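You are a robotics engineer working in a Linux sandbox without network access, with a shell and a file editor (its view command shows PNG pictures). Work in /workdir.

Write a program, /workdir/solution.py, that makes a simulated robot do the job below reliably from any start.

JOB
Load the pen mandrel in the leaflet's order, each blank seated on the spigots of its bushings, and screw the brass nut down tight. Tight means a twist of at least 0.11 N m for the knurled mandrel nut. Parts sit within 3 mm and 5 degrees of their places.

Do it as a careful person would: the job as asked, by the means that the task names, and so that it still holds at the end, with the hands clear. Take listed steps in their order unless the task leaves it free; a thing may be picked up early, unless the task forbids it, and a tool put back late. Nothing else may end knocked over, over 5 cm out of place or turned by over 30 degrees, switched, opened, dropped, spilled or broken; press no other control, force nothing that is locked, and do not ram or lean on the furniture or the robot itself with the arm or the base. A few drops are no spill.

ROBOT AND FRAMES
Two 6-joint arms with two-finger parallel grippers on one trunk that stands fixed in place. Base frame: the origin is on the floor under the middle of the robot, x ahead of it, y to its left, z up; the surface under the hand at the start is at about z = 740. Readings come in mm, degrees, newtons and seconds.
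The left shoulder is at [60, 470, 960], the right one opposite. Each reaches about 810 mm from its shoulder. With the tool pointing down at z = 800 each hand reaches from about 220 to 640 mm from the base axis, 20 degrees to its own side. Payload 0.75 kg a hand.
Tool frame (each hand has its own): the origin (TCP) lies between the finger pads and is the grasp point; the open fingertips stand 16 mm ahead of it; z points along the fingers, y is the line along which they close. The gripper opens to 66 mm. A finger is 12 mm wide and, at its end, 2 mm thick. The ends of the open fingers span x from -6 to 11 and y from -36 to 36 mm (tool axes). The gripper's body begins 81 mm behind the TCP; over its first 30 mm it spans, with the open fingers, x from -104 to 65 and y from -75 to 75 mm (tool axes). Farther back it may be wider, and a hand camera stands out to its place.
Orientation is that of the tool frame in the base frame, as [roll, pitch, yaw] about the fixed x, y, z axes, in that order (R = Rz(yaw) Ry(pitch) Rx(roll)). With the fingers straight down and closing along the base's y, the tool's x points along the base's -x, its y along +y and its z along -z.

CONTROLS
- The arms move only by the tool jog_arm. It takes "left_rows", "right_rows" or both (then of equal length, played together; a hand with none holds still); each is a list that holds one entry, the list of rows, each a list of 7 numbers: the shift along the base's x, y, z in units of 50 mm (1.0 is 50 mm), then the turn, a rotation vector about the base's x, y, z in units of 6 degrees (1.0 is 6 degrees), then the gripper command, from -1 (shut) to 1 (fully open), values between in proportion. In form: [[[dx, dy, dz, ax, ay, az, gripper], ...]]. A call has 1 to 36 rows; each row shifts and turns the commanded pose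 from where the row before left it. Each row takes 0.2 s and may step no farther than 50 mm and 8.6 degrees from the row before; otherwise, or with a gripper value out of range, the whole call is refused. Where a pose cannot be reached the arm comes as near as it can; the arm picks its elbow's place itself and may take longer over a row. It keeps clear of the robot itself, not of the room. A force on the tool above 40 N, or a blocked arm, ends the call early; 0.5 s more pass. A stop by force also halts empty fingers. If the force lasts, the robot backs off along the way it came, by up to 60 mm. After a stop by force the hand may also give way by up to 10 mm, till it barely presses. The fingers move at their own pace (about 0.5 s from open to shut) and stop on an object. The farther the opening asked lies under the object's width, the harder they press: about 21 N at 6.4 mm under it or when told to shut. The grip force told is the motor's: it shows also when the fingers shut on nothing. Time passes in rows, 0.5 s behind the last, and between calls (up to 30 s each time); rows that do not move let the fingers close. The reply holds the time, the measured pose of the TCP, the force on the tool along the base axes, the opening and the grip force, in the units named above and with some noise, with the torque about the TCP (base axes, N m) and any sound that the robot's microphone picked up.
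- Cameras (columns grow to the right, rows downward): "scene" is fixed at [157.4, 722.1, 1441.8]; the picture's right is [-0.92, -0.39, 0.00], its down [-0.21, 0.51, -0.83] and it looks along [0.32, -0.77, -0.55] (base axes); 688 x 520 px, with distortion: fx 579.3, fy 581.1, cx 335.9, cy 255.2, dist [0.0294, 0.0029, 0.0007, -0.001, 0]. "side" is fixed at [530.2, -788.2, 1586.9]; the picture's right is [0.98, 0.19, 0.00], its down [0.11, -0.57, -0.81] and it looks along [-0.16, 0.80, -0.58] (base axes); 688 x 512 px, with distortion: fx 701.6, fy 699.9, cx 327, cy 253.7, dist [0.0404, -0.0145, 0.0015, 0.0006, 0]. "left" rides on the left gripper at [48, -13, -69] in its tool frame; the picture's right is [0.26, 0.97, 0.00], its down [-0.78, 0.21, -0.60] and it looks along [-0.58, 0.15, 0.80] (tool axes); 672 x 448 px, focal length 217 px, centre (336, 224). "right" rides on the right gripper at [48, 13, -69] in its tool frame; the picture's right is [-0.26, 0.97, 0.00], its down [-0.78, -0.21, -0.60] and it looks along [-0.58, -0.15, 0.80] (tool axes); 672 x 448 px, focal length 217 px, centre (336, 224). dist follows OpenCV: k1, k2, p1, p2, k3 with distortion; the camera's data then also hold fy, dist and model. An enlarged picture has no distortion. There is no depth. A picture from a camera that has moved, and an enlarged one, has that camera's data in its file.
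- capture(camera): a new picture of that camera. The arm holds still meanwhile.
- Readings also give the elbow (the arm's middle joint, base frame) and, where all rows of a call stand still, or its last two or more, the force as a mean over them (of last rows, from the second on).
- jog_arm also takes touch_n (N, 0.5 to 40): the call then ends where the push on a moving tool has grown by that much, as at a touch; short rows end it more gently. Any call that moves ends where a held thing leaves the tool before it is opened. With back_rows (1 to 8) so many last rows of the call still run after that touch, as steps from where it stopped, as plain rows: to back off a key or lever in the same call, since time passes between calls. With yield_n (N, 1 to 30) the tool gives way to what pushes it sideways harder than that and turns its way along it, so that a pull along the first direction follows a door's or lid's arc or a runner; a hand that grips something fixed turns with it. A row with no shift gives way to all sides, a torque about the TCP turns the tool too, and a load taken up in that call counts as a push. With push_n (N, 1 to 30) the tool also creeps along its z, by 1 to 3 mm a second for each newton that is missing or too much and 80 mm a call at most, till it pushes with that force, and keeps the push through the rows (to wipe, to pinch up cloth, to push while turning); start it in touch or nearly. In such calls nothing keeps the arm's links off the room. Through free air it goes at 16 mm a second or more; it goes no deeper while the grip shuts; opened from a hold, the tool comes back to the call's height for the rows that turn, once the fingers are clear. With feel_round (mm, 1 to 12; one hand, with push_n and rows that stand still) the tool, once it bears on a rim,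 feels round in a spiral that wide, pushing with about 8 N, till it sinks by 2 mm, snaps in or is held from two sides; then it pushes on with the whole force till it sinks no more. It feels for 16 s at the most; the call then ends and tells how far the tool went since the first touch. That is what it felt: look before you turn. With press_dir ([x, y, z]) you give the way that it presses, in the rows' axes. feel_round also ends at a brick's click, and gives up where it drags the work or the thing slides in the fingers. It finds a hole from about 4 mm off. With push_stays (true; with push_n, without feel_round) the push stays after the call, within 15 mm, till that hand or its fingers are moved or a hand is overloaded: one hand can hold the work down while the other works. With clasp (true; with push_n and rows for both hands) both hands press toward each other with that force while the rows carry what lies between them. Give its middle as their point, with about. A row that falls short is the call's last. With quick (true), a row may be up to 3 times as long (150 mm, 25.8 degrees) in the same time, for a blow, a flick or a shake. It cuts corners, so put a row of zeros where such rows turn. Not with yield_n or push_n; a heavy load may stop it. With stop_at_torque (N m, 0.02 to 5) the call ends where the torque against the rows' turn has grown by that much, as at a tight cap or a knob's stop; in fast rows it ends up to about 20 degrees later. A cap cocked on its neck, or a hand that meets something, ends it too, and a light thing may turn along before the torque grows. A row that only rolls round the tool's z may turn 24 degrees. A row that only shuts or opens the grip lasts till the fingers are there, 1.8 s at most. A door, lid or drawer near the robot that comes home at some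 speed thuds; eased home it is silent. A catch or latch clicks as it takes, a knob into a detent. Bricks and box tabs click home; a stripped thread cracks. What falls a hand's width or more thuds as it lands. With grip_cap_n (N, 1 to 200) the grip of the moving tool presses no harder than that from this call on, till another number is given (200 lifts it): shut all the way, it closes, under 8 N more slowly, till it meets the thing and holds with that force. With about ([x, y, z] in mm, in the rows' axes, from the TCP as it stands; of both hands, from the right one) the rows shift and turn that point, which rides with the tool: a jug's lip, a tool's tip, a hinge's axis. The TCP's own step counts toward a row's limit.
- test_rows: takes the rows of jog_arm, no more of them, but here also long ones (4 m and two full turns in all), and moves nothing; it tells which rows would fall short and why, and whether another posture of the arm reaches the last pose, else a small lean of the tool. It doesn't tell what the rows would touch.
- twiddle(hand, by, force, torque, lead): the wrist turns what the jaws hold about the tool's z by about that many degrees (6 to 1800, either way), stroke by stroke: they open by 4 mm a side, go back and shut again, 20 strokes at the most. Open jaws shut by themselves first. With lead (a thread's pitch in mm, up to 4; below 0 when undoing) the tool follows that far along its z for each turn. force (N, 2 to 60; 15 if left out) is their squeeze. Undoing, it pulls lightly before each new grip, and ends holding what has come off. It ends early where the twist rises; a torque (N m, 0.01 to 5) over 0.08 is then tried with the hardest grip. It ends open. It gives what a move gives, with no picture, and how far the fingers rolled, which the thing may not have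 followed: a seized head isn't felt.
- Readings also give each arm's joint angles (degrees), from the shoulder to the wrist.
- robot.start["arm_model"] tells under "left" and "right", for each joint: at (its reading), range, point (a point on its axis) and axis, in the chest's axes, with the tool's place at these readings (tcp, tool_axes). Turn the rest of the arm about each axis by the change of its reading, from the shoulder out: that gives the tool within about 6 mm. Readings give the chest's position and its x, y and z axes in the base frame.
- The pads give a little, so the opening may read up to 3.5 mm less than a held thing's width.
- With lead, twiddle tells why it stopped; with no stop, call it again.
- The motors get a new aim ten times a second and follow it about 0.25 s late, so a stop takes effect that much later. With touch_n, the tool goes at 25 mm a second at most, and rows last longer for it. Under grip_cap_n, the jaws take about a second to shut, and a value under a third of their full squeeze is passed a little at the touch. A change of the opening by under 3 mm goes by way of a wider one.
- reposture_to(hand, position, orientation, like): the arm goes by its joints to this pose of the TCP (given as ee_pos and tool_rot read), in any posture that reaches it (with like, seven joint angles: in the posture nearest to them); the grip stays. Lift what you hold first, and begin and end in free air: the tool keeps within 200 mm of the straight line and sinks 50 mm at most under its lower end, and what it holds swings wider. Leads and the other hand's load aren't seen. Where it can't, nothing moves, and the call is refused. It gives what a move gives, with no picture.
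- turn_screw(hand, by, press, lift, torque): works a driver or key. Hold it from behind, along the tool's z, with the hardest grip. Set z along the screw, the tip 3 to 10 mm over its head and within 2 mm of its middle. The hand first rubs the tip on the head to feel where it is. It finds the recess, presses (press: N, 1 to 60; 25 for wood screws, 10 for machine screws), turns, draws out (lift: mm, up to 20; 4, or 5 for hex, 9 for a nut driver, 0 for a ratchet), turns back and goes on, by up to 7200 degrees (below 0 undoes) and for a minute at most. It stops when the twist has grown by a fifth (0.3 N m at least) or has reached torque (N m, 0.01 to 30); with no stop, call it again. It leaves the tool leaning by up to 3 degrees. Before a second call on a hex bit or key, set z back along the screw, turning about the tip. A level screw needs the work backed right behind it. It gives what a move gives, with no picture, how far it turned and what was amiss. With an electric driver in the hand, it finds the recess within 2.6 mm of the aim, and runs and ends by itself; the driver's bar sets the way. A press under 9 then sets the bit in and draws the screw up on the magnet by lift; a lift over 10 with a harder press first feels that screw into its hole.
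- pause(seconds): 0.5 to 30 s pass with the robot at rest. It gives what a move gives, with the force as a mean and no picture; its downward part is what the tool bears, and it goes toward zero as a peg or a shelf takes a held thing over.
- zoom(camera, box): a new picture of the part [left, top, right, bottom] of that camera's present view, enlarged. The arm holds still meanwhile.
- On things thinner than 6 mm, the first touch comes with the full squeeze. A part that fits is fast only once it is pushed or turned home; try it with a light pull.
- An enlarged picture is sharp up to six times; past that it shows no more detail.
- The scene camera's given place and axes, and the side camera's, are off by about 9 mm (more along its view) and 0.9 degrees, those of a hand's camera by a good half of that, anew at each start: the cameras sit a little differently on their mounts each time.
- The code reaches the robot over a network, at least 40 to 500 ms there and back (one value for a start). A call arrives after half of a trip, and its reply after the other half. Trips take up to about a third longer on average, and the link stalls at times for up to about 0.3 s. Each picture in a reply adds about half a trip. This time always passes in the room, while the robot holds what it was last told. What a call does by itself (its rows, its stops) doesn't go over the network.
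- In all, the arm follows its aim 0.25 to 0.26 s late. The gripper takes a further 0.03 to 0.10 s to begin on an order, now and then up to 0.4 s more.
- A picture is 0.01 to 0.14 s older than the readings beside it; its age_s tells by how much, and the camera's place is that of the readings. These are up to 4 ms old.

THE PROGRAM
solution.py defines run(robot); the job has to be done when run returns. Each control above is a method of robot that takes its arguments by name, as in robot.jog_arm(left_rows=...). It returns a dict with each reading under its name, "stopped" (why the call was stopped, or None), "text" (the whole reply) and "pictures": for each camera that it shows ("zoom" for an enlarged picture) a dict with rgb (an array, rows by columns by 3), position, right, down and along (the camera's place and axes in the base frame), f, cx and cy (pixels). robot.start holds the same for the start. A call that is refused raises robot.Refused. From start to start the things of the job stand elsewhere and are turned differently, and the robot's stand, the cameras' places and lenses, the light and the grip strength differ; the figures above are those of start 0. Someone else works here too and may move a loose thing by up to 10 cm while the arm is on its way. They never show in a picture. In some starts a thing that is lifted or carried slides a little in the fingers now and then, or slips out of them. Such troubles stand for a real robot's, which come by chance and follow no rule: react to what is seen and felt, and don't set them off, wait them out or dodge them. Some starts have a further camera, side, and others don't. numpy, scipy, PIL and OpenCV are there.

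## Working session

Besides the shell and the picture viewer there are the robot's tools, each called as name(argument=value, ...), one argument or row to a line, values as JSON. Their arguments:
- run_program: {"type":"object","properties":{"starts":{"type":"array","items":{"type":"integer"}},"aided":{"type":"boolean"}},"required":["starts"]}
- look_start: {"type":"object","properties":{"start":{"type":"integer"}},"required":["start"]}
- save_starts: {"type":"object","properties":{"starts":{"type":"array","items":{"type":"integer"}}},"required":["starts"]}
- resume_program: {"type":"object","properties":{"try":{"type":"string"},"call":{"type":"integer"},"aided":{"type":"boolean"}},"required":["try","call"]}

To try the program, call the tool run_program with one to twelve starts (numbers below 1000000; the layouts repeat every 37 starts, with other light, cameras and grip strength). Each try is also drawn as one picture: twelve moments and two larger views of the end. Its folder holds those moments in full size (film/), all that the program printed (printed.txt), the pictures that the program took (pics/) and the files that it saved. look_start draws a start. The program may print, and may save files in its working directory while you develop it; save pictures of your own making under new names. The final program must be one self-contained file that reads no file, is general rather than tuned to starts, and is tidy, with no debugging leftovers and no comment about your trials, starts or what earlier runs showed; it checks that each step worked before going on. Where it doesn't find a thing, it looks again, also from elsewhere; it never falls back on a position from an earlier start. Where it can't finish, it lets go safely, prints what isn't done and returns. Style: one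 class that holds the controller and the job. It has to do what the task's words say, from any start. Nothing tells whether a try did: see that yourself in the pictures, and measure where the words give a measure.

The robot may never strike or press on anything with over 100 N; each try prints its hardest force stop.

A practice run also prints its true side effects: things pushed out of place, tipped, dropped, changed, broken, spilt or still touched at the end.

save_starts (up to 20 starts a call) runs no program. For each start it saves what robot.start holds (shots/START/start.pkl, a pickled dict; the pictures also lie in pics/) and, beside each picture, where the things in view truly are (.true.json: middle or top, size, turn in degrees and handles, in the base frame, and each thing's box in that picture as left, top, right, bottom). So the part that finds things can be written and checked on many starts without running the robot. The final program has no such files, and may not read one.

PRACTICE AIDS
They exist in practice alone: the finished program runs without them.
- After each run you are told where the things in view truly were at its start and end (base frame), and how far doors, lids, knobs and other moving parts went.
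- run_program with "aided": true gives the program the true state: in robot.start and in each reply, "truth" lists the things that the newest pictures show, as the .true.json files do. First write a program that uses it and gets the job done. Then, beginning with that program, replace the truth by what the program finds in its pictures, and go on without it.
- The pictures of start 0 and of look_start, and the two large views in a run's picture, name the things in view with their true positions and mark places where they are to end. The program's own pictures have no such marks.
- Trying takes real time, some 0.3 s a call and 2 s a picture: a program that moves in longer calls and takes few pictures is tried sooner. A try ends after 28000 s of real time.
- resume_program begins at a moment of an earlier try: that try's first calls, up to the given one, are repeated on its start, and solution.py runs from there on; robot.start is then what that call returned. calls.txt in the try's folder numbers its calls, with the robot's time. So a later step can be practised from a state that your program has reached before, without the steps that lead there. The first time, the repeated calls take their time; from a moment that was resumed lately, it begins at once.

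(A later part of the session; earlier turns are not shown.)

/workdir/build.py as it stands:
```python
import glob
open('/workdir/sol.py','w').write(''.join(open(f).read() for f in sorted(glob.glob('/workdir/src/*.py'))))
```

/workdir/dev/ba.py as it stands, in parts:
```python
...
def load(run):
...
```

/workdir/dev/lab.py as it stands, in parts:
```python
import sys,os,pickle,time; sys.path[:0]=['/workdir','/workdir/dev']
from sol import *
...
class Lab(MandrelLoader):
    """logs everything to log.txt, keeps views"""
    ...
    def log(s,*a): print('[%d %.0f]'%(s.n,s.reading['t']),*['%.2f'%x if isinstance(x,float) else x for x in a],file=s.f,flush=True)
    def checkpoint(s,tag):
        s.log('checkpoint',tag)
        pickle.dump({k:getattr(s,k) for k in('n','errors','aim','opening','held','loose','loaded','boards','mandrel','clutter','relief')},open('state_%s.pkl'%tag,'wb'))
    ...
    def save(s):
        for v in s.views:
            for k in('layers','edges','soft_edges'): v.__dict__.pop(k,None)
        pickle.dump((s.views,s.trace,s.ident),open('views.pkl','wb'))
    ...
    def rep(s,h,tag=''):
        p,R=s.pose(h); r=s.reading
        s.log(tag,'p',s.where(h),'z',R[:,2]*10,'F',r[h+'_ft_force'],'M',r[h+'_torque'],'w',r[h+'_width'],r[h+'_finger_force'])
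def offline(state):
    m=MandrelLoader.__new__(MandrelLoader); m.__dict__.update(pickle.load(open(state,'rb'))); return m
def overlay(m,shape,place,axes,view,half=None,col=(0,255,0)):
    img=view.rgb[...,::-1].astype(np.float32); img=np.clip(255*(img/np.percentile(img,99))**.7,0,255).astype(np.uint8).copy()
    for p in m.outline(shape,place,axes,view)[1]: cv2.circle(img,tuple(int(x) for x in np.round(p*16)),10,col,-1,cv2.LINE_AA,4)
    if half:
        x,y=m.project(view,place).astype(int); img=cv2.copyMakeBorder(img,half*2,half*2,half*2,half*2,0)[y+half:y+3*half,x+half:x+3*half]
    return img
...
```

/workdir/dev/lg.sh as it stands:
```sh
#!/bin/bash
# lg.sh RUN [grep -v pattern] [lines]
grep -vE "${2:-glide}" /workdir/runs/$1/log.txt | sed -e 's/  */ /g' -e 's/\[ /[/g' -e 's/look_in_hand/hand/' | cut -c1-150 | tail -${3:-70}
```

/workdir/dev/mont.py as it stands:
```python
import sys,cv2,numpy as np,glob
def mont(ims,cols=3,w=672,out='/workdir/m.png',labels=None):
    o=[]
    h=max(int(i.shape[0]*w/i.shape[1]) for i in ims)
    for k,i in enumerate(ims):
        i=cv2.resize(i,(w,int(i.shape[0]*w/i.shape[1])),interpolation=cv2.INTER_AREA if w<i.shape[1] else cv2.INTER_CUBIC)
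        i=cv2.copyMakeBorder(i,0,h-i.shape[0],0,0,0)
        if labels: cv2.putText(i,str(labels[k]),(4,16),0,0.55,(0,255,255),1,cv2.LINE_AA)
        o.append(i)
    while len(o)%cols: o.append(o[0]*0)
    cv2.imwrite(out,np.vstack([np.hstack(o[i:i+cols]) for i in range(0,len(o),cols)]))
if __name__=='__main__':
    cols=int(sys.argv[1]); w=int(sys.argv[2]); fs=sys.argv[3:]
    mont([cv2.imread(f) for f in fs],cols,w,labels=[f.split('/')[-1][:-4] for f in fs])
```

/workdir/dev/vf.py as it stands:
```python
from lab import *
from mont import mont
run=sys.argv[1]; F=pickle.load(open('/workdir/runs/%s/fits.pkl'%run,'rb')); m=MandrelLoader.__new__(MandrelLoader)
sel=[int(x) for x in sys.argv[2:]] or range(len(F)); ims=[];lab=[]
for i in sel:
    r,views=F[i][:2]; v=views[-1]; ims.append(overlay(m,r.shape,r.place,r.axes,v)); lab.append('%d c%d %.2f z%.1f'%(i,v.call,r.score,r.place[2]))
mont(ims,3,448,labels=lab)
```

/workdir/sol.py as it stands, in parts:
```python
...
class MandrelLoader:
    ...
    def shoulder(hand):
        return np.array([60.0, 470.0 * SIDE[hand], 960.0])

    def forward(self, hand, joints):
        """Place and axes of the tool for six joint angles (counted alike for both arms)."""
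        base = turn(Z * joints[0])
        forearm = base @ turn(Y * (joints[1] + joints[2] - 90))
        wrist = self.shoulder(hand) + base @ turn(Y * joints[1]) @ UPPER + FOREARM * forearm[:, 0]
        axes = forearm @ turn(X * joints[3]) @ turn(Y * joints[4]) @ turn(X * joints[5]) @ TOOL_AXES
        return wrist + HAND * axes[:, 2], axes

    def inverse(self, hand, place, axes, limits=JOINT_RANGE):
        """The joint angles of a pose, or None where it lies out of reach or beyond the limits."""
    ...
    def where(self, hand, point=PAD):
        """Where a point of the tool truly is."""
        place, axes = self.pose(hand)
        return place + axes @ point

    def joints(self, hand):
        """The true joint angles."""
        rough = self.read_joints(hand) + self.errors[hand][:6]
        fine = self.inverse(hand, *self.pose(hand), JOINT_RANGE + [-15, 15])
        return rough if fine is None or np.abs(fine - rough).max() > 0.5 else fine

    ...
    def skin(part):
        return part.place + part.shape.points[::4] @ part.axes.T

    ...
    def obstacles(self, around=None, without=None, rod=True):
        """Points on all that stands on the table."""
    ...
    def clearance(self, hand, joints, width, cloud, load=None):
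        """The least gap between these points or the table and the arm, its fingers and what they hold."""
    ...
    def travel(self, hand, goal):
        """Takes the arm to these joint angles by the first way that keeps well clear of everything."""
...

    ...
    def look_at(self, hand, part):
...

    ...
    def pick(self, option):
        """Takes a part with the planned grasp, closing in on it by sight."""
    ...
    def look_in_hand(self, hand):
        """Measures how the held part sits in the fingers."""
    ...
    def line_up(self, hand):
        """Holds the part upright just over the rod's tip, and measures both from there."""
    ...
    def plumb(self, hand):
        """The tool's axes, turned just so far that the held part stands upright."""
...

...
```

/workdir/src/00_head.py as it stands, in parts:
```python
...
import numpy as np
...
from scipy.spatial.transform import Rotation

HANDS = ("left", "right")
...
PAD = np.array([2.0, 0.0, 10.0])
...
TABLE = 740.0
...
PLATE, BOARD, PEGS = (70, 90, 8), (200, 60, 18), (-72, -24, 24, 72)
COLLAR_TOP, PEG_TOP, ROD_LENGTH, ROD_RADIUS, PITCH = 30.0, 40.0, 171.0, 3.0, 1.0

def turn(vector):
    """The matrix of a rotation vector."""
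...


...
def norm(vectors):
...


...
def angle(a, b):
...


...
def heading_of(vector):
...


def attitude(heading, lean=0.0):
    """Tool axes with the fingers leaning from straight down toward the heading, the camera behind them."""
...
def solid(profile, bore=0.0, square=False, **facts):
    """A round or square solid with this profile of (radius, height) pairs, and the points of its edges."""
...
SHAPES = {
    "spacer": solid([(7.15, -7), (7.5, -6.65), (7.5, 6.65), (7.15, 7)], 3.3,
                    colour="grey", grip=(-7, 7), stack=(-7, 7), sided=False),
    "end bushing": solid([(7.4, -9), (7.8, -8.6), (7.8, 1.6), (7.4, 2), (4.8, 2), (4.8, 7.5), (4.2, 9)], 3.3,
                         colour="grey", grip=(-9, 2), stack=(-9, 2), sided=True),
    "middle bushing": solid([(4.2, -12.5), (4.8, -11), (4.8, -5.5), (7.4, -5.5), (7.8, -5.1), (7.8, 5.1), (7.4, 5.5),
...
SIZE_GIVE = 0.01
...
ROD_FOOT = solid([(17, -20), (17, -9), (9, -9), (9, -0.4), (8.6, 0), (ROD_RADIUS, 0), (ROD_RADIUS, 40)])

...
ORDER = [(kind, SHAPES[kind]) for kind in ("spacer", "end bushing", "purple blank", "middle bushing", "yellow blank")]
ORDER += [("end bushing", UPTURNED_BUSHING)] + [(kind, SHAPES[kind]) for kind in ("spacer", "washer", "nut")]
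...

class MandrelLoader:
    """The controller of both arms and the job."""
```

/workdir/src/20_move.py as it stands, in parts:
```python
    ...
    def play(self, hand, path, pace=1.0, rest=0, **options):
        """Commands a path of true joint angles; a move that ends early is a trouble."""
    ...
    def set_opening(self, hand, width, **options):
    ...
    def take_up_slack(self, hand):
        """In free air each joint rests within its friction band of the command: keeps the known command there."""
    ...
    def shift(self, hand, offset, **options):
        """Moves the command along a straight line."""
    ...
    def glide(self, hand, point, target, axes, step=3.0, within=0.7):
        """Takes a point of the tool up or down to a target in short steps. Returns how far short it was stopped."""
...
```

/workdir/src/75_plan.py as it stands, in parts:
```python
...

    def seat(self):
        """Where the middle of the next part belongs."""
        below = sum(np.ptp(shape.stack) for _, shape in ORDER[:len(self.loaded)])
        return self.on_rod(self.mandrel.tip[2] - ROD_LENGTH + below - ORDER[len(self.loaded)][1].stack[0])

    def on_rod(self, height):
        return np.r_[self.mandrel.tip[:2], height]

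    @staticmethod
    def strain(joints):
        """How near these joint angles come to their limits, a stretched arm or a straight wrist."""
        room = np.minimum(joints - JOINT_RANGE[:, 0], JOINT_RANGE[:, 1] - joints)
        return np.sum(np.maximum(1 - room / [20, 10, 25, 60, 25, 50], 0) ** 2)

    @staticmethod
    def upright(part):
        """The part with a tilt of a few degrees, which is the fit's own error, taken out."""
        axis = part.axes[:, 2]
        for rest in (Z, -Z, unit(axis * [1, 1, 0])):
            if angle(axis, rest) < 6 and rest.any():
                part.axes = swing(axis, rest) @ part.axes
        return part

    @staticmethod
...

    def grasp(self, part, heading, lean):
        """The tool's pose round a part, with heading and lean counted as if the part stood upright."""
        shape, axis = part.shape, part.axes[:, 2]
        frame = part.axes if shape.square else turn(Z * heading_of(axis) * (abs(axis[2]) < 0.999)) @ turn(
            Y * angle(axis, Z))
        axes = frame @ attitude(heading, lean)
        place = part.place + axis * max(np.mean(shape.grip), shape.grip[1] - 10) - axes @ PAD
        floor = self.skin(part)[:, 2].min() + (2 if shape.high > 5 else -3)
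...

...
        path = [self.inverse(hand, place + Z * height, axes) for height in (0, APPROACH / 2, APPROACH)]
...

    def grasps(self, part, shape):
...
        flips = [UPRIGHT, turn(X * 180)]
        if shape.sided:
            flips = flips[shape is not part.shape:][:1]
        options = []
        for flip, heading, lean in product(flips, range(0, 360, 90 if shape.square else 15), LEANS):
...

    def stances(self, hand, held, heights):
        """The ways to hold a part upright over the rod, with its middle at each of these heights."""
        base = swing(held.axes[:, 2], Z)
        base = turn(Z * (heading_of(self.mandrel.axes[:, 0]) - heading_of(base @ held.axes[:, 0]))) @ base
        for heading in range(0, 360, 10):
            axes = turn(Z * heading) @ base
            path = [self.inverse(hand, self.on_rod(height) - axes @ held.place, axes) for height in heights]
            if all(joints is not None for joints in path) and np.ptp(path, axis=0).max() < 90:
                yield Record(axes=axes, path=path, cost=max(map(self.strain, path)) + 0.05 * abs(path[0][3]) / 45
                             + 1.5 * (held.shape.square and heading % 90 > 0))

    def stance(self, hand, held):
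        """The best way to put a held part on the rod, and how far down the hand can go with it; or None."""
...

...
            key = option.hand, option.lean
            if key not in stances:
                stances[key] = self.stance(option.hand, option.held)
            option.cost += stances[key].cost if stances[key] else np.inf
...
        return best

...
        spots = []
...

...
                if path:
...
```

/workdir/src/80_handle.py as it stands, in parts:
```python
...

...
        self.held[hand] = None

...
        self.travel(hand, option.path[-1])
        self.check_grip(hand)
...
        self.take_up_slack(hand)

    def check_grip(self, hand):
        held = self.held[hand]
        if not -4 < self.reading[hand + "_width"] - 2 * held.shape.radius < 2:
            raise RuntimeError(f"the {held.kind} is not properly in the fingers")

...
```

resume_program(
  try="024_start12",
  call=225,
)

```text
start 12: the program ran to its end; ended at 728 s after 457 calls; force stops 0; side effects: none; picture: runs/027_start12/film.png
truly, at the start (base frame, mm): black spacer middle [237.0, 337.0, 747.0], turned 49.0 degrees; end bushing middle [440.0, 340.0, 749.0], turned 84.0 degrees; purple pen blank middle [420.0, 39.0, 766.0], turned -43.0 degrees; middle bushing middle [344.0, 54.0, 752.0], turned -23.0 degrees; yellow pen blank middle [328.0, 208.0, 762.0], turned 137.0 degrees; end bushing middle [407.0, -30.0, 767.0], turned -90.0 degrees; black spacer middle [346.0, -78.0, 747.0], turned -5.0 degrees; nylon washer middle [311.0, -30.0, 768.0], turned -90.0 degrees; knurled mandrel nut middle [403.0, -112.0, 748.0], turned -109.0 degrees; maple peg middle [273.0, -203.0, 784.0], turned -90.0 degrees; maple peg middle [328.0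, -203.0, 784.0], turned -90.0 degrees; maple peg middle [383.0, -203.0, 784.0], turned -90.0 degrees; right peg board middle [383.0, -30.0, 760.0], turned -90.0 degrees; left peg board middle [383.0, 270.0, 760.0], turned -90.0 degrees; maple peg middle [273.0, -257.0, 784.0], turned -90.0 degrees; maple peg middle [328.0, -257.0, 784.0], turned -90.0 degrees
truly, at the end (base frame, mm): black spacer middle [398.0, 120.0, 777.0], turned 76.0 degrees; end bushing middle [398.0, 120.0, 793.0], turned 63.0 degrees; purple pen blank middle [398.0, 120.0, 821.0], turned -91.0 degrees; middle bushing middle [398.0, 120.0, 852.0], turned -76.0 degrees; yellow pen blank middle [398.0, 120.0, 880.0], turned -1.0 degrees; end bushing middle [398.0, 120.0, 904.0], turned -90.0 degrees; black spacer middle [398.0, 120.0, 920.0], turned 44.0 degrees; nylon washer middle [398.0, 120.0, 929.0], turned -129.0 degrees; knurled mandrel nut middle [403.0, -112.0, 748.0], turned -109.0 degrees; left peg board middle [383.0, 270.0, 760.0], turned -90.0 degrees; right peg board middle [384.0, -27.0, 760.0], turned -89.0 degrees; leaflet middle [660.0, 169.0, 873.0], turned -89.0 degrees; mug tree post middle [363.0, -580.0, 862.0], turned -90.0 degrees; maple peg middle [383.0, -203.0, 784.0], turned -90.0 degrees; maple peg middle [328.0, -203.0, 784.0], turned -90.0 degrees; mug tree foot middle [348.0, -400.0, 751.0], turned -90.0 degrees
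```

```bash
cd /workdir; dev/lg.sh 027_start12
```

```text
[228 289] PLAN purple blank left 0 30 1.08
[230 298] fit refit 1 sc 0.93 sz-0.1 d [0.2 -0.2 -1.4] tilt0.3 tool [38.4 1.6 79.8]
[240 306] fit refit 2 sc 0.94 sz-0.4 d [-0.3 -0.2 0.4] tilt0.3 tool [18.8 0.2 37.4]
[262 328] picked p [416.8 38. 819.7] z [3.2 3.8 -8.7] F [0.2, -0.9, -3.4] M [-0.08, -0.13, 0.01] w 19.20 30.60
[264 332] fit hand 1 sc 0.82 sz-0.1 d [0.6 0.6 -0.2] tilt1.0 tool [7.1 0.6 21.2]
[265 332] fit line_up 1 sc 0.99 sz-0.4 d [0.5 0.6 -0.8] tilt0.0 tool [39.7 -0.3 75.4]
[272 338] fit line_up 2 sc 0.97 sz-0.2 d [0.3 0.3 -0.2] tilt0.0 tool [30.2 0.5 62.2]
[273 338] fit hand 1 sc 0.83 sz-0.0 d [0.7 0. 0.4] tilt0.2 tool [6.2 0.6 21.2]
[285 349] feel True 12 err [-0.8 0.7 -6.1] stall 0 F [0.7, -1.0, -0.5] sight [-0.7 -0.1 0.7]
[307 368] feel True 7 err [-0.5 -0.5 -5.4] stall 0 F [0.7, -3.2, 5.8] sight [-0.7 -0.1 0.7]
[309 369] fit thread_on 1 sc 0.74 sz0.7 d [-0.7 -0.4 1.7] tilt0.5 tool [5.6 -1.4 21.3]
[310 372] checkpoint p3
[310 372] PLAN middle bushing left 0 15 0.18
[312 378] fit refit 1 sc 0.61 sz0.0 d [-0.6 -0.3 -0.2] tilt0.5 tool [20.8 -2.5 66.3]
[320 384] fit refit 2 sc 0.58 sz-0.5 d [-0.5 0. 0.6] tilt0.8 tool [6.6 1.4 28.5]
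[334 397] picked p [343. 52.8 798.2] z [2.3 -0. -9.7] F [-0.9, -0.5, -4.0] M [-0.06, -0.05, 0.03] w 13.50 30.40
[336 402] fit hand 1 sc 0.51 sz0.2 d [-0.5 2.4 0.6] tilt0.6 tool [3.5 1.1 8.1]
[337 402] fit line_up 1 sc 0.89 sz0.1 d [-0.5 -0.6 0.5] tilt0.0 tool [19. -0.1 58.7]
[343 407] fit line_up 2 sc 0.90 sz0.1 d [0. 0. 0.] tilt0.0 tool [11.8 2.5 42.2]
[344 407] fit hand 1 sc 0.51 sz-0.0 d [0.1 -0.1 -0.2] tilt1.3 tool [3.5 1.1 8.3]
[378 437] feel True 34 err [-0.6 0.6 -7.5] stall 15 1.20 F [0.3, -1.3, 2.6] sight [-0.5 0.4 0.8]
[389 446] fit thread_on 1 sc 0.62 sz0.3 d [-0.6 -0.1 1.9] tilt0.4 tool [9.6 -0.2 25.2]
[390 449] checkpoint p4
[390 449] PLAN yellow blank left 0 8 0.01
[392 455] fit refit 1 sc 0.81 sz-0.2 d [-0. 0.2 -1.8] tilt0.4 tool [16.3 5.3 82.6]
[401 463] fit refit 2 sc 0.84 sz-0.6 d [0. -0.5 1.5] tilt0.5 tool [5.3 -2.4 39.7]
[416 476] picked p [326.4 207.7 820.8] z [0.9 0.9 -9.9] F [-0.5, -0.2, -4.1] M [-0.06, -0.06, 0.04] w 19.10 30.00
[418 483] fit hand 1 sc 0.77 sz0.0 d [1.2 1.5 -0.4] tilt1.1 tool [5.4 1.2 21.3]
[419 483] fit line_up 1 sc 0.84 sz-0.3 d [-0.1 -0.4 -0.6] tilt0.0 tool [10.1 2.5 89. ]
[428 491] fit line_up 2 sc 0.75 sz-0.1 d [-0.3 -0.1 -0.3] tilt0.0 tool [9.1 1.2 71.2]
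[429 491] fit hand 1 sc 0.75 sz-0.0 d [0.2 -0. 0. ] tilt2.8 tool [5.3 1.4 21.2]
[442 503] feel True 13 err [-0. 0.1 -7.3] stall 0 F [5.5, -6.1, 1.5] sight [-0.1 0.5 0.9]
[462 521] feel True 11 err [0.3 1.2 -4.6] stall 3 3.01 F [2.8, -3.7, 0.2] sight [-0.1 0.5 0.9]
[464 522] fit thread_on 1 sc 0.69 sz0.3 d [-0.1 0.6 1.9] tilt0.4 tool [4.7 1. 22.6]
[465 524] checkpoint p5
[465 524] PLAN end bushing left 315 22 0.18
[467 529] fit refit 1 sc 0.78 sz-0.0 d [-0.5 0.2 -0.8] tilt0.3 tool [32.9 -2.9 68.1]
[477 538] fit refit 2 sc 0.83 sz-0.1 d [-0. -0. 0.2] tilt0.0 tool [7.1 -0. 29.9]
[493 553] picked p [406.4 -29.1 819.4] z [2.7 -2.9 -9.2] F [0.7, -2.3, -4.4] M [-0.04, -0.02, 0.02] w 14.50 29.50
[495 556] fit hand 1 sc 0.82 sz0.1 d [0.7 1. 0.7] tilt0.7 tool [3.2 1.2 13.5]
[496 556] fit line_up 1 sc 0.93 sz0.1 d [0.5 0.5 0.6] tilt0.0 tool [23.4 3.3 56.4]
[511 569] fit line_up 2 sc 0.92 sz-0.0 d [-0. 0.2 0.5] tilt0.0 tool [14.3 1. 39.3]
[512 569] fit hand 1 sc 0.81 sz-0.0 d [0.3 -0.1 0. ] tilt0.8 tool [2.9 1.4 13.6]
[529 584] feel True 17 err [-0.1 0.6 -6.2] stall 6 0.84 F [1.2, -1.8, 1.9] sight [-0.6 0.4 0.7]
[535 589] fit thread_on 1 sc 0.63 sz0.3 d [-0.4 0.1 1.6] tilt0.4 tool [7.8 -0.5 24.2]
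[536 591] checkpoint p6
[536 591] PLAN spacer left 270 15 1.33
[538 596] fit refit 1 sc 0.82 sz-0.1 d [-0.3 -0.2 -0.7] tilt0.3 tool [16.8 -4.6 69.4]
[548 604] fit refit 2 sc 0.80 sz-0.2 d [0.1 0.1 0.1] tilt0.2 tool [5.7 -0.5 29.3]
[561 617] picked p [344.4 -82.6 799. ] z [-0.4 -2.6 -9.7] F [2.8, -4.9, -2.2] M [0.07, 0.06, -0.08] w 14.10 30.20
[563 621] fit hand 1 sc 0.83 sz0.0 d [0.2 1.5 0. ] tilt0.5 tool [3.4 1.2 12.7]
[564 621] fit line_up 1 sc 0.57 sz-0.2 d [0.1 -0.2 -0.5] tilt0.0 tool [17.1 1.3 59. ]
[573 629] fit line_up 2 sc 0.61 sz-0.3 d [0.1 0. 0.5] tilt0.0 tool [10.4 0.7 37.5]
[574 629] fit hand 1 sc 0.79 sz-0.0 d [0.4 -0.5 0.1] tilt0.7 tool [2.8 1.1 12.8]
[597 649] feel True 23 err [-0. -0.7 -7.4] stall 6 4.77 F [3.1, -3.4, 1.3] sight [-0.6 0.4 0.7]
[607 658] feel True 8 err [-0.3 0.1 -5.9] stall 2 3.37 F [1.8, -2.4, 1.5] sight [-0.6 0.3 0.7]
[609 659] fit thread_on 1 sc 0.64 sz0.4 d [-0.7 0.1 1.3] tilt0.6 tool [4.1 1.3 14.3]
[610 661] checkpoint p7
[610 661] PLAN washer left 0 15 0.01
[612 666] fit refit 1 sc 0.86 sz0.0 d [0.4 2. 0.6] tilt0.5 tool [17.9 7.2 71.5]
[621 673] fit refit 2 sc 0.85 sz0.4 d [0.3 0.1 -0.9] tilt0.3 tool [5. -0.3 29.9]
[643 693] picked p [310.3 -29.4 818.6] z [2.5 -0. -9.7] F [0.3, -0.4, -3.6] M [-0.05, -0.07, 0.06] w 20.10 29.90
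[645 697] fit hand 1 sc 0.79 sz-0.0 d [0.7 1.1 -0.1] tilt0.1 tool [3. 1.3 12.3]
[646 697] fit line_up 1 sc 0.42 sz0.2 d [-0.6 0.4 0.2] tilt0.0 tool [14.6 5.2 50.2]
[657 706] fit line_up 2 sc 0.42 sz0.0 d [-0.2 -0.1 0.4] tilt0.0 tool [9.1 0.5 34.9]
[658 706] fit hand 1 sc 0.75 sz0.0 d [0. 0.1 0.1] tilt0.9 tool [3.1 1.4 12.2]
[672 719] feel True 14 err [0.5 0.2 -6.3] stall 0 F [1.1, -2.0, 0.8] sight [-0.6 0.3 0.7]
[679 725] feel True 7 err [-0.5 0.3 -5.1] stall 3 -0.22 F [-2.4, 1.8, 1.1] sight [-0.6 0.3 0.7]
[681 726] fit thread_on 1 sc 0.67 sz0.2 d [-0.3 0.1 1. ] tilt0.3 tool [3.2 1.1 13. ]
[682 728] checkpoint p8
```

```bash
cd /workdir
python3 - <<'E'
p='src/00_head.py'; s=open(p).read()
s=s.replace("LEANS = (-80, -70, -60, -52, -30, -15, 0, 8, 15, 22, 30, 35, 40, 52, 60, 70, 80)","LEANS = (-140, -80, -70, -60, -50, -30, -15, 0, 8, 15, 22, 30, 35, 40, 50, 60, 70, 80, 140)\nSTEEPEST = 40  # leaning farther, the gripper's body would meet the table")
s=s.replace("from scipy import ndimage, optimize\n","from scipy import ndimage, optimize, spatial\n")
open(p,'w').write(s)
p='src/75_plan.py'; s=open(p).read()
i=s.index('    def grasp(self')
s=s[:i]+'''    @staticmethod
    def fingertips(shape):
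        return np.array(list(product((-3, 7.5), (-shape.radius - 4, shape.radius + 4), [16])))

    def grasp(self, part, heading, lean):
        """The tool's pose round a part, with heading and lean counted as if the part stood upright."""
        shape, axis = part.shape, part.axes[:, 2]
        frame = part.axes if shape.square else turn(Z * heading_of(axis) * (abs(axis[2]) < 0.999)) @ turn(
            Y * angle(axis, Z))
        axes = frame @ attitude(heading, lean)
        place = part.place + axis * max(np.mean(shape.grip), shape.grip[1] - 10) - axes @ PAD
        floor = self.skin(part)[:, 2].min() + (2 if shape.high > 5 else -3)
        return place + Z * max(floor - (place + self.fingertips(shape) @ axes.T)[:, 2].min(), 0), axes

    def approach(self, hand, place, axes):
        """The joint angles on the way up from a pose, or None where the arm does not reach them."""
        path = [self.inverse(hand, place + Z * height, axes) for height in (0, APPROACH / 2, APPROACH)]
        return path if all(joints is not None for joints in path) and np.ptp(path, axis=0).max() < 60 else None

    def grasps(self, part, shape):
        """The ways to take a part that is to stand in this shape, the easiest first."""
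        flips = [UPRIGHT, turn(X * 180)]
        if shape.sided:
            flips = flips[shape is not part.shape:][:1]
        options = []
        for flip, heading, lean in product(flips, range(0, 360, 90 if shape.square else 15), LEANS):
            meant = Record(kind=part.kind, shape=shape, place=part.place, axes=part.axes @ flip)
            place, axes = self.grasp(meant, heading, lean)
            slant = angle(axes[:, 2], -Z)
            if slant > STEEPEST + 1 or abs(axes[2, 1]) > 0.2:
                continue
            held = Record(kind=part.kind, shape=shape, place=(part.place - place) @ axes, axes=axes.T @ meant.axes)
            for hand in HANDS:
                path = self.approach(hand, place, axes)
                if path:
                    cost = max(map(self.strain, path)) + 0.02 * max(slant - 35, 0) + 0.7 * (lean < 0)
                    options.append(Record(hand=hand, heading=heading, lean=lean, part=meant, source=part, held=held,
                                          path=path, cost=cost, spot=None))
        return sorted(options, key=lambda option: option.cost)

    def crowding(self, option, cloud):
        """A cost for the least gap along a path: none from 10 mm on, endless when the hand would touch."""
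        gap = min(self.clearance(option.hand, joints, 2 * option.held.shape.radius + 16, cloud) for joints in option.path)
        return np.inf if gap < 2 else 4 * max(1 - gap / 10, 0) ** 2

'''+s[s.index('    def stances('):s.index('    def plan(')]+'''    def plan(self, part, shape, stances):
        """The best grasp of a part with which the same hand can load it; its cost is endless if there is none."""
        best, cloud = Record(cost=np.inf), self.obstacles(part.place, without=getattr(part, "source", part))
        for option in self.grasps(part, shape):
            key = option.hand, option.lean
            if key not in stances:
                stances[key] = self.stance(option.hand, option.held)
            option.cost += stances[key].cost if stances[key] else np.inf
            if option.cost < best.cost:
                option.cost += self.crowding(option, cloud)
                best = min(best, option, key=lambda option: option.cost)
        return best

    def free_spots(self, hand, cloud):
        """A few clear places on the table that this hand reaches, and the one nearest to the rod reaches well."""
        loader = min(HANDS, key=lambda hand: norm(self.shoulder(hand) - self.mandrel.tip))
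        grid = np.array(list(product(range(240, 520, 15), range(-360, 361, 15), [TABLE])), float)
        gaps = spatial.KDTree(cloud[:, :2]).query(grid[:, :2])[0]
        own, other = (norm((grid - self.shoulder(hand))[:, :2]) for hand in (hand, loader))
        costs = np.maximum([(own - 540) / 60, (np.abs(other - 450) - 60) / 30, (75 - gaps) / 15], 0).sum(0)
        costs += norm(grid - self.mandrel.tip) / 1000
        spots = []
        for spot in grid[np.argsort(costs)][np.sort(costs) < 6]:
            if len(spots) < 5 and all(norm(spot - other) > 40 for other in spots):
                spots.append(spot)
        return spots

    def set_downs(self, take, spots):
        """The ways to set a part down that was taken so, upright or lying, at one of these spots."""
        held = take.held
        for tilt, spot, heading in product((0, 90, -90), spots, range(0, 360, 30)):
            if abs(take.lean - tilt) <= STEEPEST + 10:
                axes = attitude(heading, np.clip(take.lean - tilt, -STEEPEST, STEEPEST))
                lowest = np.vstack([self.skin(held), self.fingertips(held.shape)]) @ axes[2]
                path = self.approach(take.hand, spot - axes @ held.place * [1, 1, 0] - Z * lowest.min(), axes)
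                if path:
                    part = Record(kind=held.kind, shape=held.shape, place=spot, source=take.source,
                                  axes=attitude(heading, take.lean - tilt) @ held.axes)
                    part.place = spot + Z * (TABLE - self.skin(part)[:, 2].min())
                    yield Record(hand=take.hand, held=held, take=take, part=part, path=path,
                                 key=(*spot, tilt and (heading + tilt) % 360),
                                 cost=take.cost + max(map(self.strain, path)) + 0.5 * (tilt != 0))

    def relay(self, part, shape, stances):
        """The best grasp with which to set a part down elsewhere or otherwise, so that it can be loaded from there."""
        cloud, takes = self.obstacles(without=part), {}
        for take in self.grasps(part, shape):
            if (take.hand, take.lean) not in takes or takes[take.hand, take.lean].cost > take.cost:
                take.cost += self.crowding(take, cloud)
                takes[take.hand, take.lean] = min(takes.get((take.hand, take.lean), take), take, key=lambda t: t.cost)
        spots = {hand: self.free_spots(hand, cloud) for hand in HANDS}
        options = [option for take in takes.values() if take.cost < np.inf
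                   for option in self.set_downs(take, spots[take.hand])]
        best, onward = Record(cost=np.inf), {}
        for option in sorted(options, key=lambda option: option.cost):
            if option.cost + onward.get(option.key, 0) < best.cost and (option.key in onward or len(onward) < 25):
                option.cost += self.crowding(option, cloud)
                if option.key not in onward and option.cost < best.cost:
                    onward[option.key] = min(self.plan(option.part, shape, stances).cost, 30)
                option.cost += onward.get(option.key, np.inf)
                best = min(best, option, key=lambda option: option.cost)
        if best.cost < np.inf:
            best.take.spot, best.take.cost = best, best.cost + RELAY_COST
        return getattr(best, "take", best)

    def choose(self):
        """The best next grasp toward loading the next part."""
        (kind, shape), stances = ORDER[len(self.loaded)], {}
        parts = [part for part in self.loose if part.kind == kind]
        best = min((self.plan(part, shape, stances) for part in parts), key=lambda option: option.cost)
        if best.cost > RELAY_COST + 0.5:
            best = min(best, *(self.relay(part, shape, stances) for part in parts), key=lambda option: option.cost)
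        if best.cost == np.inf:
            raise RuntimeError(f"the {kind} lies where neither hand can take it")
        return best

'''
open(p,'w').write(s)
p='src/00_head.py'; s=open(p).read()
s=s.replace("APPROACH, HOVER = 50.0, 42.0","APPROACH, HOVER, RELAY_COST = 50.0, 42.0, 2.5")
open(p,'w').write(s)
p='src/80_handle.py'; s=open(p).read()
s=s.replace('''    def check_grip(''','''    def let_go(self, hand):
        self.set_opening(hand, 2 * self.held[hand].shape.radius + 16)
        self.held[hand] = None

    def set_down(self, option):
        """Lowers the held part onto a free spot of the table until it bears, and leaves it there."""
        hand = option.hand
        self.travel(hand, option.path[-1])
        self.check_grip(hand)
        place, axes = self.forward(hand, option.path[0])
        self.glide(hand, PAD, place + axes @ PAD + 8 * Z, axes, step=6, within=3)
        self.glide(hand, PAD, place + axes @ PAD - 7 * Z, axes, step=2, within=3)
        self.let_go(hand)
        self.loose.append(Record(kind=option.part.kind, shape=option.part.shape, place=option.part.place,
                                 axes=option.part.axes))
        self.shift(hand, APPROACH * Z)
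        self.take_up_slack(hand)

    def check_grip(''')
s=s.replace('''        self.set_opening(hand, 2 * shape.radius + 16)
        self.held[hand] = None
        part =''','''        self.let_go(hand)
        part =''')
open(p,'w').write(s)
E
python3 build.py; cd dev; cat > t19.py <<'E'
from lab import *
m=offline('/workdir/runs/027_start12/state_p8.pkl')
for p in m.loose: p.shape=SHAPES[p.kind]
def show(o):
    print(o.hand,o.heading,o.lean,round(o.cost,2),o.path[0], (o.spot.part.place,o.spot.part.axes[:,2],o.spot.path[0]) if o.spot else '')
nut=m.loose[0]; A=nut.axes.copy()
for tilt in (0,90,180):
    nut.axes=turn(Y*tilt); t=time.time(); show(m.choose()); print(time.time()-t)
E
python3 t19.py | cut -c1-250
```

```text
right 120 15 3.83 [ 40.1  42.6  85.4  19.2  50.8 -91.9] (array([285.,  75., 748.]), array([-0.,  0.,  1.]), array([ 70.9,  54.7,  61.2, -12.2,  53.3,  47.3]))
3.5503134727478027
right 0 60 10.99 [38.3 64.1 46.8 18.1 93.3 35.4] 
3.1449501514434814
right 15 -140 13.34 [ 61.3  42.9  95.7 -57.9  47.5 119.4] (array([285. ,  75. , 751.9]), array([0., 1., 0.]), array([61. , 45.5, 90.4, 67.3, 19.7, 91. ]))
3.0012247562408447
```

```bash
cd /workdir; cat > solution.py <<'E'
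import sys; sys.path.insert(0,'/workdir/dev')
from lab import *
def run(robot):
    m=Lab(robot,'/workdir/runs/027_start12/state_p8.pkl')
    try:
        while True:
            o=m.choose(); m.log('PLAN',o.hand,o.heading,o.lean,float(o.cost),bool(o.spot))
            m.pick(o); m.rep(o.hand,'picked')
            if not o.spot: break
            m.set_down(o.spot); m.checkpoint('relay')
        h=o.hand; m.line_up(h); m.checkpoint('lined'); m.log('tip',m.mandrel.tip,m.joints(h))
        mouth=m.mouth(m.held[h]); ax=m.plumb(h)
        m.glide(h,mouth,m.mandrel.tip+2.5*Z,ax,within=.7)
        m.glide(h,mouth,m.mandrel.tip-8*Z,ax,step=2,within=2); m.rep(h,'landed'); m.checkpoint('landed')
        m.look_in_hand(h)
    except RuntimeError as e: m.log('TROUBLE',e)
    finally: m.save()
E
```

```text
(no output)
```

resume_program(
  try="027_start12",
  call=682,
)

```text
start 12: the program ran to its end; ended at 835 s after 88 calls; force stops 0; side effects: pm nut is still touched; picture: runs/028_start12/film.png
truly, at the start (base frame, mm): black spacer middle [237.0, 337.0, 747.0], turned 49.0 degrees; end bushing middle [440.0, 340.0, 749.0], turned 84.0 degrees; purple pen blank middle [420.0, 39.0, 766.0], turned -43.0 degrees; middle bushing middle [344.0, 54.0, 752.0], turned -23.0 degrees; yellow pen blank middle [328.0, 208.0, 762.0], turned 137.0 degrees; end bushing middle [407.0, -30.0, 767.0], turned -90.0 degrees; black spacer middle [346.0, -78.0, 747.0], turned -5.0 degrees; nylon washer middle [311.0, -30.0, 768.0], turned -90.0 degrees; knurled mandrel nut middle [403.0, -112.0, 748.0], turned -109.0 degrees; maple peg middle [273.0, -203.0, 784.0], turned -90.0 degrees; maple peg middle [328.0, -203.0, 784.0], turned -90.0 degrees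; maple peg middle [383.0, -203.0, 784.0], turned -90.0 degrees; right peg board middle [383.0, -30.0, 760.0], turned -90.0 degrees; left peg board middle [383.0, 270.0, 760.0], turned -90.0 degrees; maple peg middle [273.0, -257.0, 784.0], turned -90.0 degrees; maple peg middle [328.0, -257.0, 784.0], turned -90.0 degrees
truly, at the end (base frame, mm): black spacer middle [398.0, 120.0, 777.0], turned 76.0 degrees; end bushing middle [398.0, 120.0, 793.0], turned 63.0 degrees; purple pen blank middle [398.0, 120.0, 821.0], turned -91.0 degrees; middle bushing middle [398.0, 120.0, 852.0], turned -76.0 degrees; yellow pen blank middle [398.0, 120.0, 880.0], turned -1.0 degrees; end bushing middle [398.0, 120.0, 904.0], turned -90.0 degrees; black spacer middle [398.0, 120.0, 920.0], turned 44.0 degrees; nylon washer middle [398.0, 120.0, 929.0], turned -129.0 degrees; knurled mandrel nut middle [406.0, 124.0, 976.0], turned 123.0 degrees; left peg board middle [383.0, 270.0, 760.0], turned -90.0 degrees; right peg board middle [384.0, -27.0, 760.0], turned -89.0 degrees; mug tree post middle [363.0, -580.0, 862.0], turned -90.0 degrees; leaflet middle [660.0, 169.0, 873.0], turned -89.0 degrees; mug tree foot middle [348.0, -400.0, 751.0], turned -90.0 degrees; maple peg middle [273.0, -257.0, 784.0], turned -90.0 degrees; maple peg middle [328.0, -257.0, 784.0], turned -90.0 degrees
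```

```bash
cd /workdir; dev/lg.sh 028_start12 xxx
```

```text
[685 729] PLAN right 120 15 3.83 True
[688 743] fit refit 1 sc 0.70 sz-0.0 d [-0.2 0. -0.5] tilt0.6 tool [19.3 -2.7 69.7]
[697 751] glide 9 err [-0.5 1.4 1.4] tilt0.5
[698 751] fit refit 2 sc 0.71 sz-0.5 d [0.1 -0.4 0.8] tilt0.7 tool [9.4 0.3 29.8]
[705 758] glide 7 err [-0.6 -0.3 -0.5] tilt0.6
[713 765] glide 7 err [1. -0.2 -0.9] tilt1.0
[714 766] picked p [403.2 -114.7 801.2] z [-1.2 2.3 -9.7] F [-0.4, -0.5, -5.2] M [0.1, -0.05, 0.03] w 22.60 29.80
[722 778] glide 7 err [0.5 -1. 1.8] tilt0.8
[730 785] glide 8 err [1.5 -0.7 7.3] tilt0.7
[732 788] checkpoint relay
[732 788] PLAN left 0 8 1.33 False
[735 802] fit refit 1 sc 0.69 sz0.0 d [0.6 -2.7 0.3] tilt0.5 tool [14.1 1.1 68. ]
[742 808] glide 7 err [-0.1 1.4 2.1] tilt0.7
[743 808] fit refit 2 sc 0.70 sz-0.7 d [-0.4 -0.1 1.2] tilt0.4 tool [5.1 -1.5 31.1]
[750 815] glide 7 err [0.7 -0.5 0.4] tilt0.8
[756 820] glide 5 err [-0.4 1.6 -2.2] tilt0.9
[757 821] picked p [283.3 76.4 797.4] z [1.3 -0.1 -9.9] F [-0.4, -1.3, -3.4] M [-0.07, -0.05, 0.04] w 22.50 29.80
[759 826] fit hand 1 sc 0.61 sz-0.1 d [0.8 1.3 -0.5] tilt1.0 tool [3.3 1.5 13.2]
[760 826] fit line_up 1 sc 0.24 sz-0.4 d [7.5 5.2 1.3] tilt0.0 tool [0.2 7.7 63.5]
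[769 834] glide 9 err [0.7 -0.5 -0.6] tilt1.1
[770 834] fit line_up 2 sc 0.19 sz1.5 d [-7.9 2.7 8.6] tilt0.0 tool [15.3 -1.4 38. ]
[770 834] TROUBLE the rod's tip cannot be made out
```

```bash
cd /workdir/dev; python3 vf.py 028_start12 1 3 4 5 6; cp ../m.png ../m1.png; python3 - <<'E'
from lab import *
from mont import mont
V,T,_=pickle.load(open('/workdir/runs/028_start12/views.pkl','rb')); m=MandrelLoader.__new__(MandrelLoader)
F=pickle.load(open('/workdir/runs/028_start12/fits.pkl','rb'))
F2=pickle.load(open('/workdir/runs/027_start12/fits.pkl','rb'))
ims=[overlay(m,F[i][0].shape,F[i][0].place,F[i][0].axes,F[i][1][k]) for i,k in((3,1),(4,0),(5,0),(6,1))]+[overlay(m,F2[i][0].shape,F2[i][0].place,F2[i][0].axes,F2[i][1][-1]) for i in(-3,-1)]
mont(ims,3,448)
E
```

```text
(no output)
```

View /workdir/m.png

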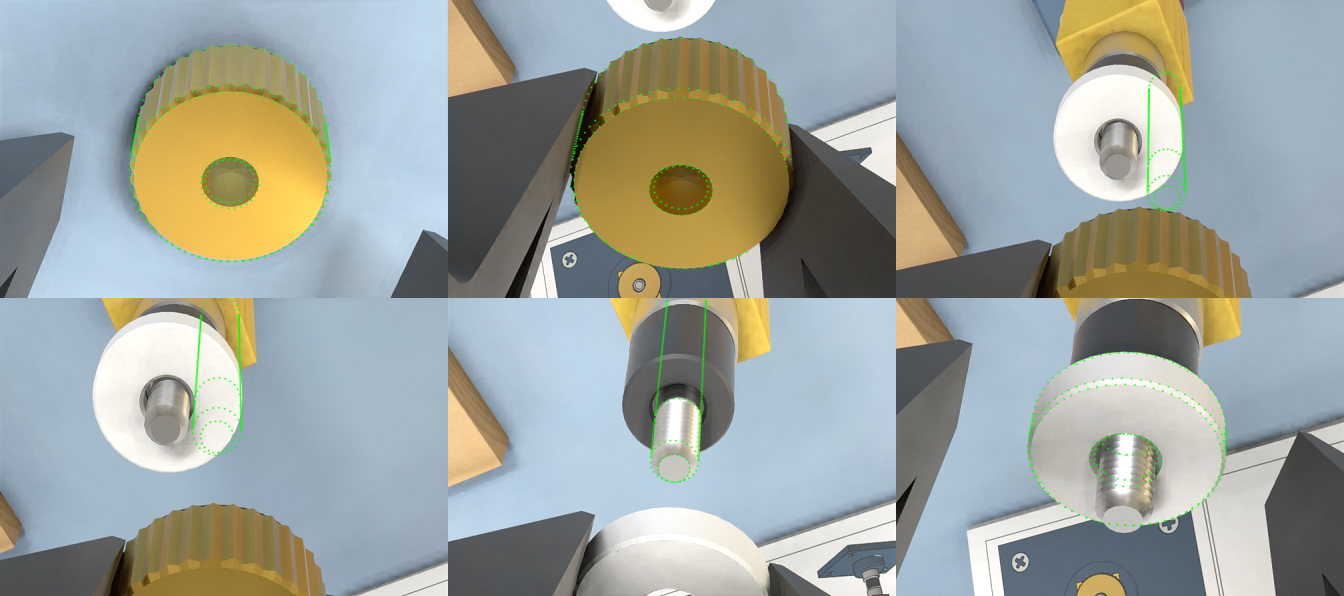

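```bash
cd /workdir; python3 - <<'E'
p='src/00_head.py'; s=open(p).read()
s=s.replace("ROD_END = solid([(ROD_RADIUS, -45), (ROD_RADIUS, -11), (ROD_RADIUS, -1.5), (2, 0)])\n","")
open(p,'w').write(s)
p='src/75_plan.py'; s=open(p).read()
i=s.index('    def seat('); j=s.index('    def on_rod')
s=s[:i]+'''    def bare_rod(self):
        """The length of rod that the loaded parts leave free."""
        return ROD_LENGTH - sum(np.ptp(shape.stack) for _, shape in ORDER[:len(self.loaded)])

    def seat(self):
        """Where the middle of the next part belongs."""
        return self.mandrel.tip - Z * (self.bare_rod() + ORDER[len(self.loaded)][1].stack[0])

    def rod_end(self):
        """The shape of the rod's end about its tip, with the topmost part once that comes near."""
        bare = self.bare_rod()
        profile = [(ROD_RADIUS, -depth) for depth in (min(bare, 45), THREAD, 1.5) if depth <= bare] + [(2, 0)]
        if bare < 20:
            top = self.loaded[-1].shape
            profile = [*(top.profile - [0, top.high + bare]), *profile]
        return solid(profile)

'''+s[j:]
open(p,'w').write(s)
p='src/00_head.py'; s=open(p).read()
s=s.replace("ROD_RADIUS, PITCH = 30.0, 40.0, 171.0, 3.0, 1.0","ROD_RADIUS, THREAD, PITCH = 30.0, 40.0, 171.0, 3.0, 11.0, 1.0")
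open(p,'w').write(s)
p='src/80_handle.py'; s=open(p).read()
s=s.replace("ROD_END","self.rod_end()")
open(p,'w').write(s)
E
python3 build.py; sed -i 's#027_start12/state_p8#028_start12/state_relay#' solution.py
```

```text
(no output)
```

resume_program(
  try="028_start12",
  call=732,
)

```text
start 12: the program ran to its end; ended at 855 s after 63 calls; force stops 0; side effects: pm nut is still touched; picture: runs/029_start12/film.png
truly, at the start (base frame, mm): black spacer middle [237.0, 337.0, 747.0], turned 49.0 degrees; end bushing middle [440.0, 340.0, 749.0], turned 84.0 degrees; purple pen blank middle [420.0, 39.0, 766.0], turned -43.0 degrees; middle bushing middle [344.0, 54.0, 752.0], turned -23.0 degrees; yellow pen blank middle [328.0, 208.0, 762.0], turned 137.0 degrees; end bushing middle [407.0, -30.0, 767.0], turned -90.0 degrees; black spacer middle [346.0, -78.0, 747.0], turned -5.0 degrees; nylon washer middle [311.0, -30.0, 768.0], turned -90.0 degrees; knurled mandrel nut middle [403.0, -112.0, 748.0], turned -109.0 degrees; maple peg middle [273.0, -203.0, 784.0], turned -90.0 degrees; maple peg middle [328.0, -203.0, 784.0], turned -90.0 degrees; maple peg middle [383.0, -203.0, 784.0], turned -90.0 degrees; right peg board middle [383.0, -30.0, 760.0], turned -90.0 degrees; left peg board middle [383.0, 270.0, 760.0], turned -90.0 degrees; maple peg middle [273.0, -257.0, 784.0], turned -90.0 degrees; maple peg middle [328.0, -257.0, 784.0], turned -90.0 degrees
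truly, at the end (base frame, mm): black spacer middle [398.0, 120.0, 777.0], turned 76.0 degrees; end bushing middle [398.0, 120.0, 793.0], turned 63.0 degrees; purple pen blank middle [398.0, 120.0, 821.0], turned -91.0 degrees; middle bushing middle [398.0, 120.0, 852.0], turned -76.0 degrees; yellow pen blank middle [398.0, 120.0, 880.0], turned -1.0 degrees; end bushing middle [398.0, 120.0, 904.0], turned -90.0 degrees; black spacer middle [398.0, 120.0, 920.0], turned 44.0 degrees; nylon washer middle [398.0, 120.0, 929.0], turned -129.0 degrees; knurled mandrel nut middle [398.0, 120.0, 946.0], turned 123.0 degrees; right peg board middle [384.0, -27.0, 760.0], turned -89.0 degrees; left peg board middle [383.0, 270.0, 760.0], turned -90.0 degrees; leaflet middle [660.0, 169.0, 873.0], turned -89.0 degrees; mug tree post middle [363.0, -580.0, 862.0], turned -90.0 degrees; maple peg middle [383.0, -203.0, 784.0], turned -90.0 degrees; maple peg middle [328.0, -203.0, 784.0], turned -90.0 degrees; mug tree foot middle [348.0, -400.0, 751.0], turned -90.0 degrees
```

```bash
cd /workdir; dev/lg.sh 029_start12 xxx 14
```

```text
[759 822] glide 4 err [1.3 -0.6 -2.8] tilt0.7
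[760 823] picked p [284.1 75.3 795.4] z [1.3 -0. -9.9] F [0.7, -0.6, -4.3] M [-0.08, -0.06, 0.06] w 22.50 30.30
[762 828] fit hand 1 sc 0.67 sz0.1 d [0.2 1.1 0.5] tilt0.2 tool [2. 1. 12.6]
[763 828] fit line_up 1 sc 0.66 sz0.4 d [-0.4 -0. 1.1] tilt0.0 tool [2.9 -0.6 64.8]
[770 835] glide 7 err [-0.6 -1. -0.4] tilt0.9
[771 835] fit line_up 2 sc 0.66 sz0.2 d [-0.1 0.2 0.2] tilt0.0 tool [6.5 2.7 49.6]
[772 835] fit hand 1 sc 0.66 sz-0.0 d [-0.1 -0.1 -0.2] tilt0.8 tool [2.1 0.8 12.8]
[772 835] checkpoint lined
[772 835] tip [397.5 118.8 941.6] [-46.3 21.9 73.1 -0.2 78.6 -6.5]
[787 849] glide 15 err [-0.4 -0.5 -1.3] tilt0.7
[794 855] glide 7 err [0.1 -0.3 4.9] tilt0.4
[794 855] landed p [397. 118.1 949.3] z [0.8 -0.8 -9.9] F [-5.9, 5.6, 4.4] M [0.07, 0.01, 0.04] w 22.50 30.20
[794 855] checkpoint landed
[795 855] fit hand 1 sc 0.67 sz-0.0 d [0.2 0. -0.1] tilt0.0 tool [2. 1. 12.9]
```

```bash
cd /workdir; cat > solution.py <<'E'
import sys; sys.path.insert(0,'/workdir/dev')
from lab import *
def run(robot):
    m=Lab(robot,'/workdir/runs/029_start12/state_landed.pkl'); h='left'; held=m.held[h]; held.shape=SHAPES['nut']
    def orbit(by,rise=0,**o):
        p,R=m.forward(h,m.aim[h]); n=int(abs(by)/8)+1
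        path=[m.inverse(h,c+turn(Z*by*k/n)@(p-c)+Z*rise*k/n,turn(Z*by*k/n)@R) for k in range(1,n+1)]
        q0=m.joints(h)
        try: m.play(h,path,**o); st=False
        except RuntimeError as e: st=True
        r=m.reading; m.log('orbit',by,'turned %.0f'%(m.joints(h)-q0)[5],'nut',m.where(h,held.place)-c,'lag',m.aim[h]-m.joints(h),'F',r[h+'_ft_force'],'M',r[h+'_torque'],r[h+'_width']); return st
    try:
        c=m.where(h,held.place); m.log(c)
        orbit(-140,-.4,stop_at_torque=.15)
        for k in range(12):
            m.set_opening(h,38); m.take_up_slack(h); orbit(280 if k==0 or not st else 100)
            m.look_at(h,Record(place=c,shape=held.shape))
            m.set_opening(h,0)
            st=orbit(-280,-.8,stop_at_torque=.15)
            if st: break
        m.checkpoint('snug')
        for k in range(14): orbit(-1.5 if k<8 else -5,rest=2)
    except RuntimeError as e: m.log('TROUBLE',e)
    finally: m.save()
E
```

```text
(no output)
```

resume_program(
  try="029_start12",
  call=794,
)

```text
start 12: the program ran to its end; ended at 1037 s after 58 calls; force stops 0; side effects: pm nut is still touched; picture: runs/030_start12/film.png
truly, at the start (base frame, mm): black spacer middle [237.0, 337.0, 747.0], turned 49.0 degrees; end bushing middle [440.0, 340.0, 749.0], turned 84.0 degrees; purple pen blank middle [420.0, 39.0, 766.0], turned -43.0 degrees; middle bushing middle [344.0, 54.0, 752.0], turned -23.0 degrees; yellow pen blank middle [328.0, 208.0, 762.0], turned 137.0 degrees; end bushing middle [407.0, -30.0, 767.0], turned -90.0 degrees; black spacer middle [346.0, -78.0, 747.0], turned -5.0 degrees; nylon washer middle [311.0, -30.0, 768.0], turned -90.0 degrees; knurled mandrel nut middle [403.0, -112.0, 748.0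], turned -109.0 degrees; maple peg middle [273.0, -203.0, 784.0], turned -90.0 degrees; maple peg middle [328.0, -203.0, 784.0], turned -90.0 degrees; maple peg middle [383.0, -203.0, 784.0], turned -90.0 degrees; right peg board middle [383.0, -30.0, 760.0], turned -90.0 degrees; left peg board middle [383.0, 270.0, 760.0], turned -90.0 degrees; maple peg middle [273.0, -257.0, 784.0], turned -90.0 degrees; maple peg middle [328.0, -257.0, 784.0], turned -90.0 degrees
truly, at the end (base frame, mm): black spacer middle [398.0, 120.0, 777.0], turned 76.0 degrees; end bushing middle [398.0, 120.0, 793.0], turned 63.0 degrees; purple pen blank middle [398.0, 120.0, 821.0], turned -91.0 degrees; middle bushing middle [398.0, 120.0, 852.0], turned -76.0 degrees; yellow pen blank middle [398.0, 120.0, 880.0], turned -2.0 degrees; end bushing middle [398.0, 120.0, 904.0], turned -90.0 degrees; black spacer middle [398.0, 120.0, 920.0], turned 43.0 degrees; nylon washer middle [398.0, 120.0, 929.0], turned -130.0 degrees; knurled mandrel nut middle [398.0, 120.0, 940.0], turned 96.0 degrees; left peg board middle [383.0, 270.0, 760.0], turned -90.0 degrees; right peg board middle [384.0, -27.0, 760.0], turned -89.0 degrees; leaflet middle [660.0, 169.0, 873.0], turned -89.0 degrees; mug tree post middle [363.0, -580.0, 862.0], turned -90.0 degrees; maple peg middle [383.0, -203.0, 784.0], turned -90.0 degrees; maple peg middle [328.0, -203.0, 784.0], turned -90.0 degrees; mug tree foot middle [348.0, -400.0, 751.0], turned -90.0 degrees
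```

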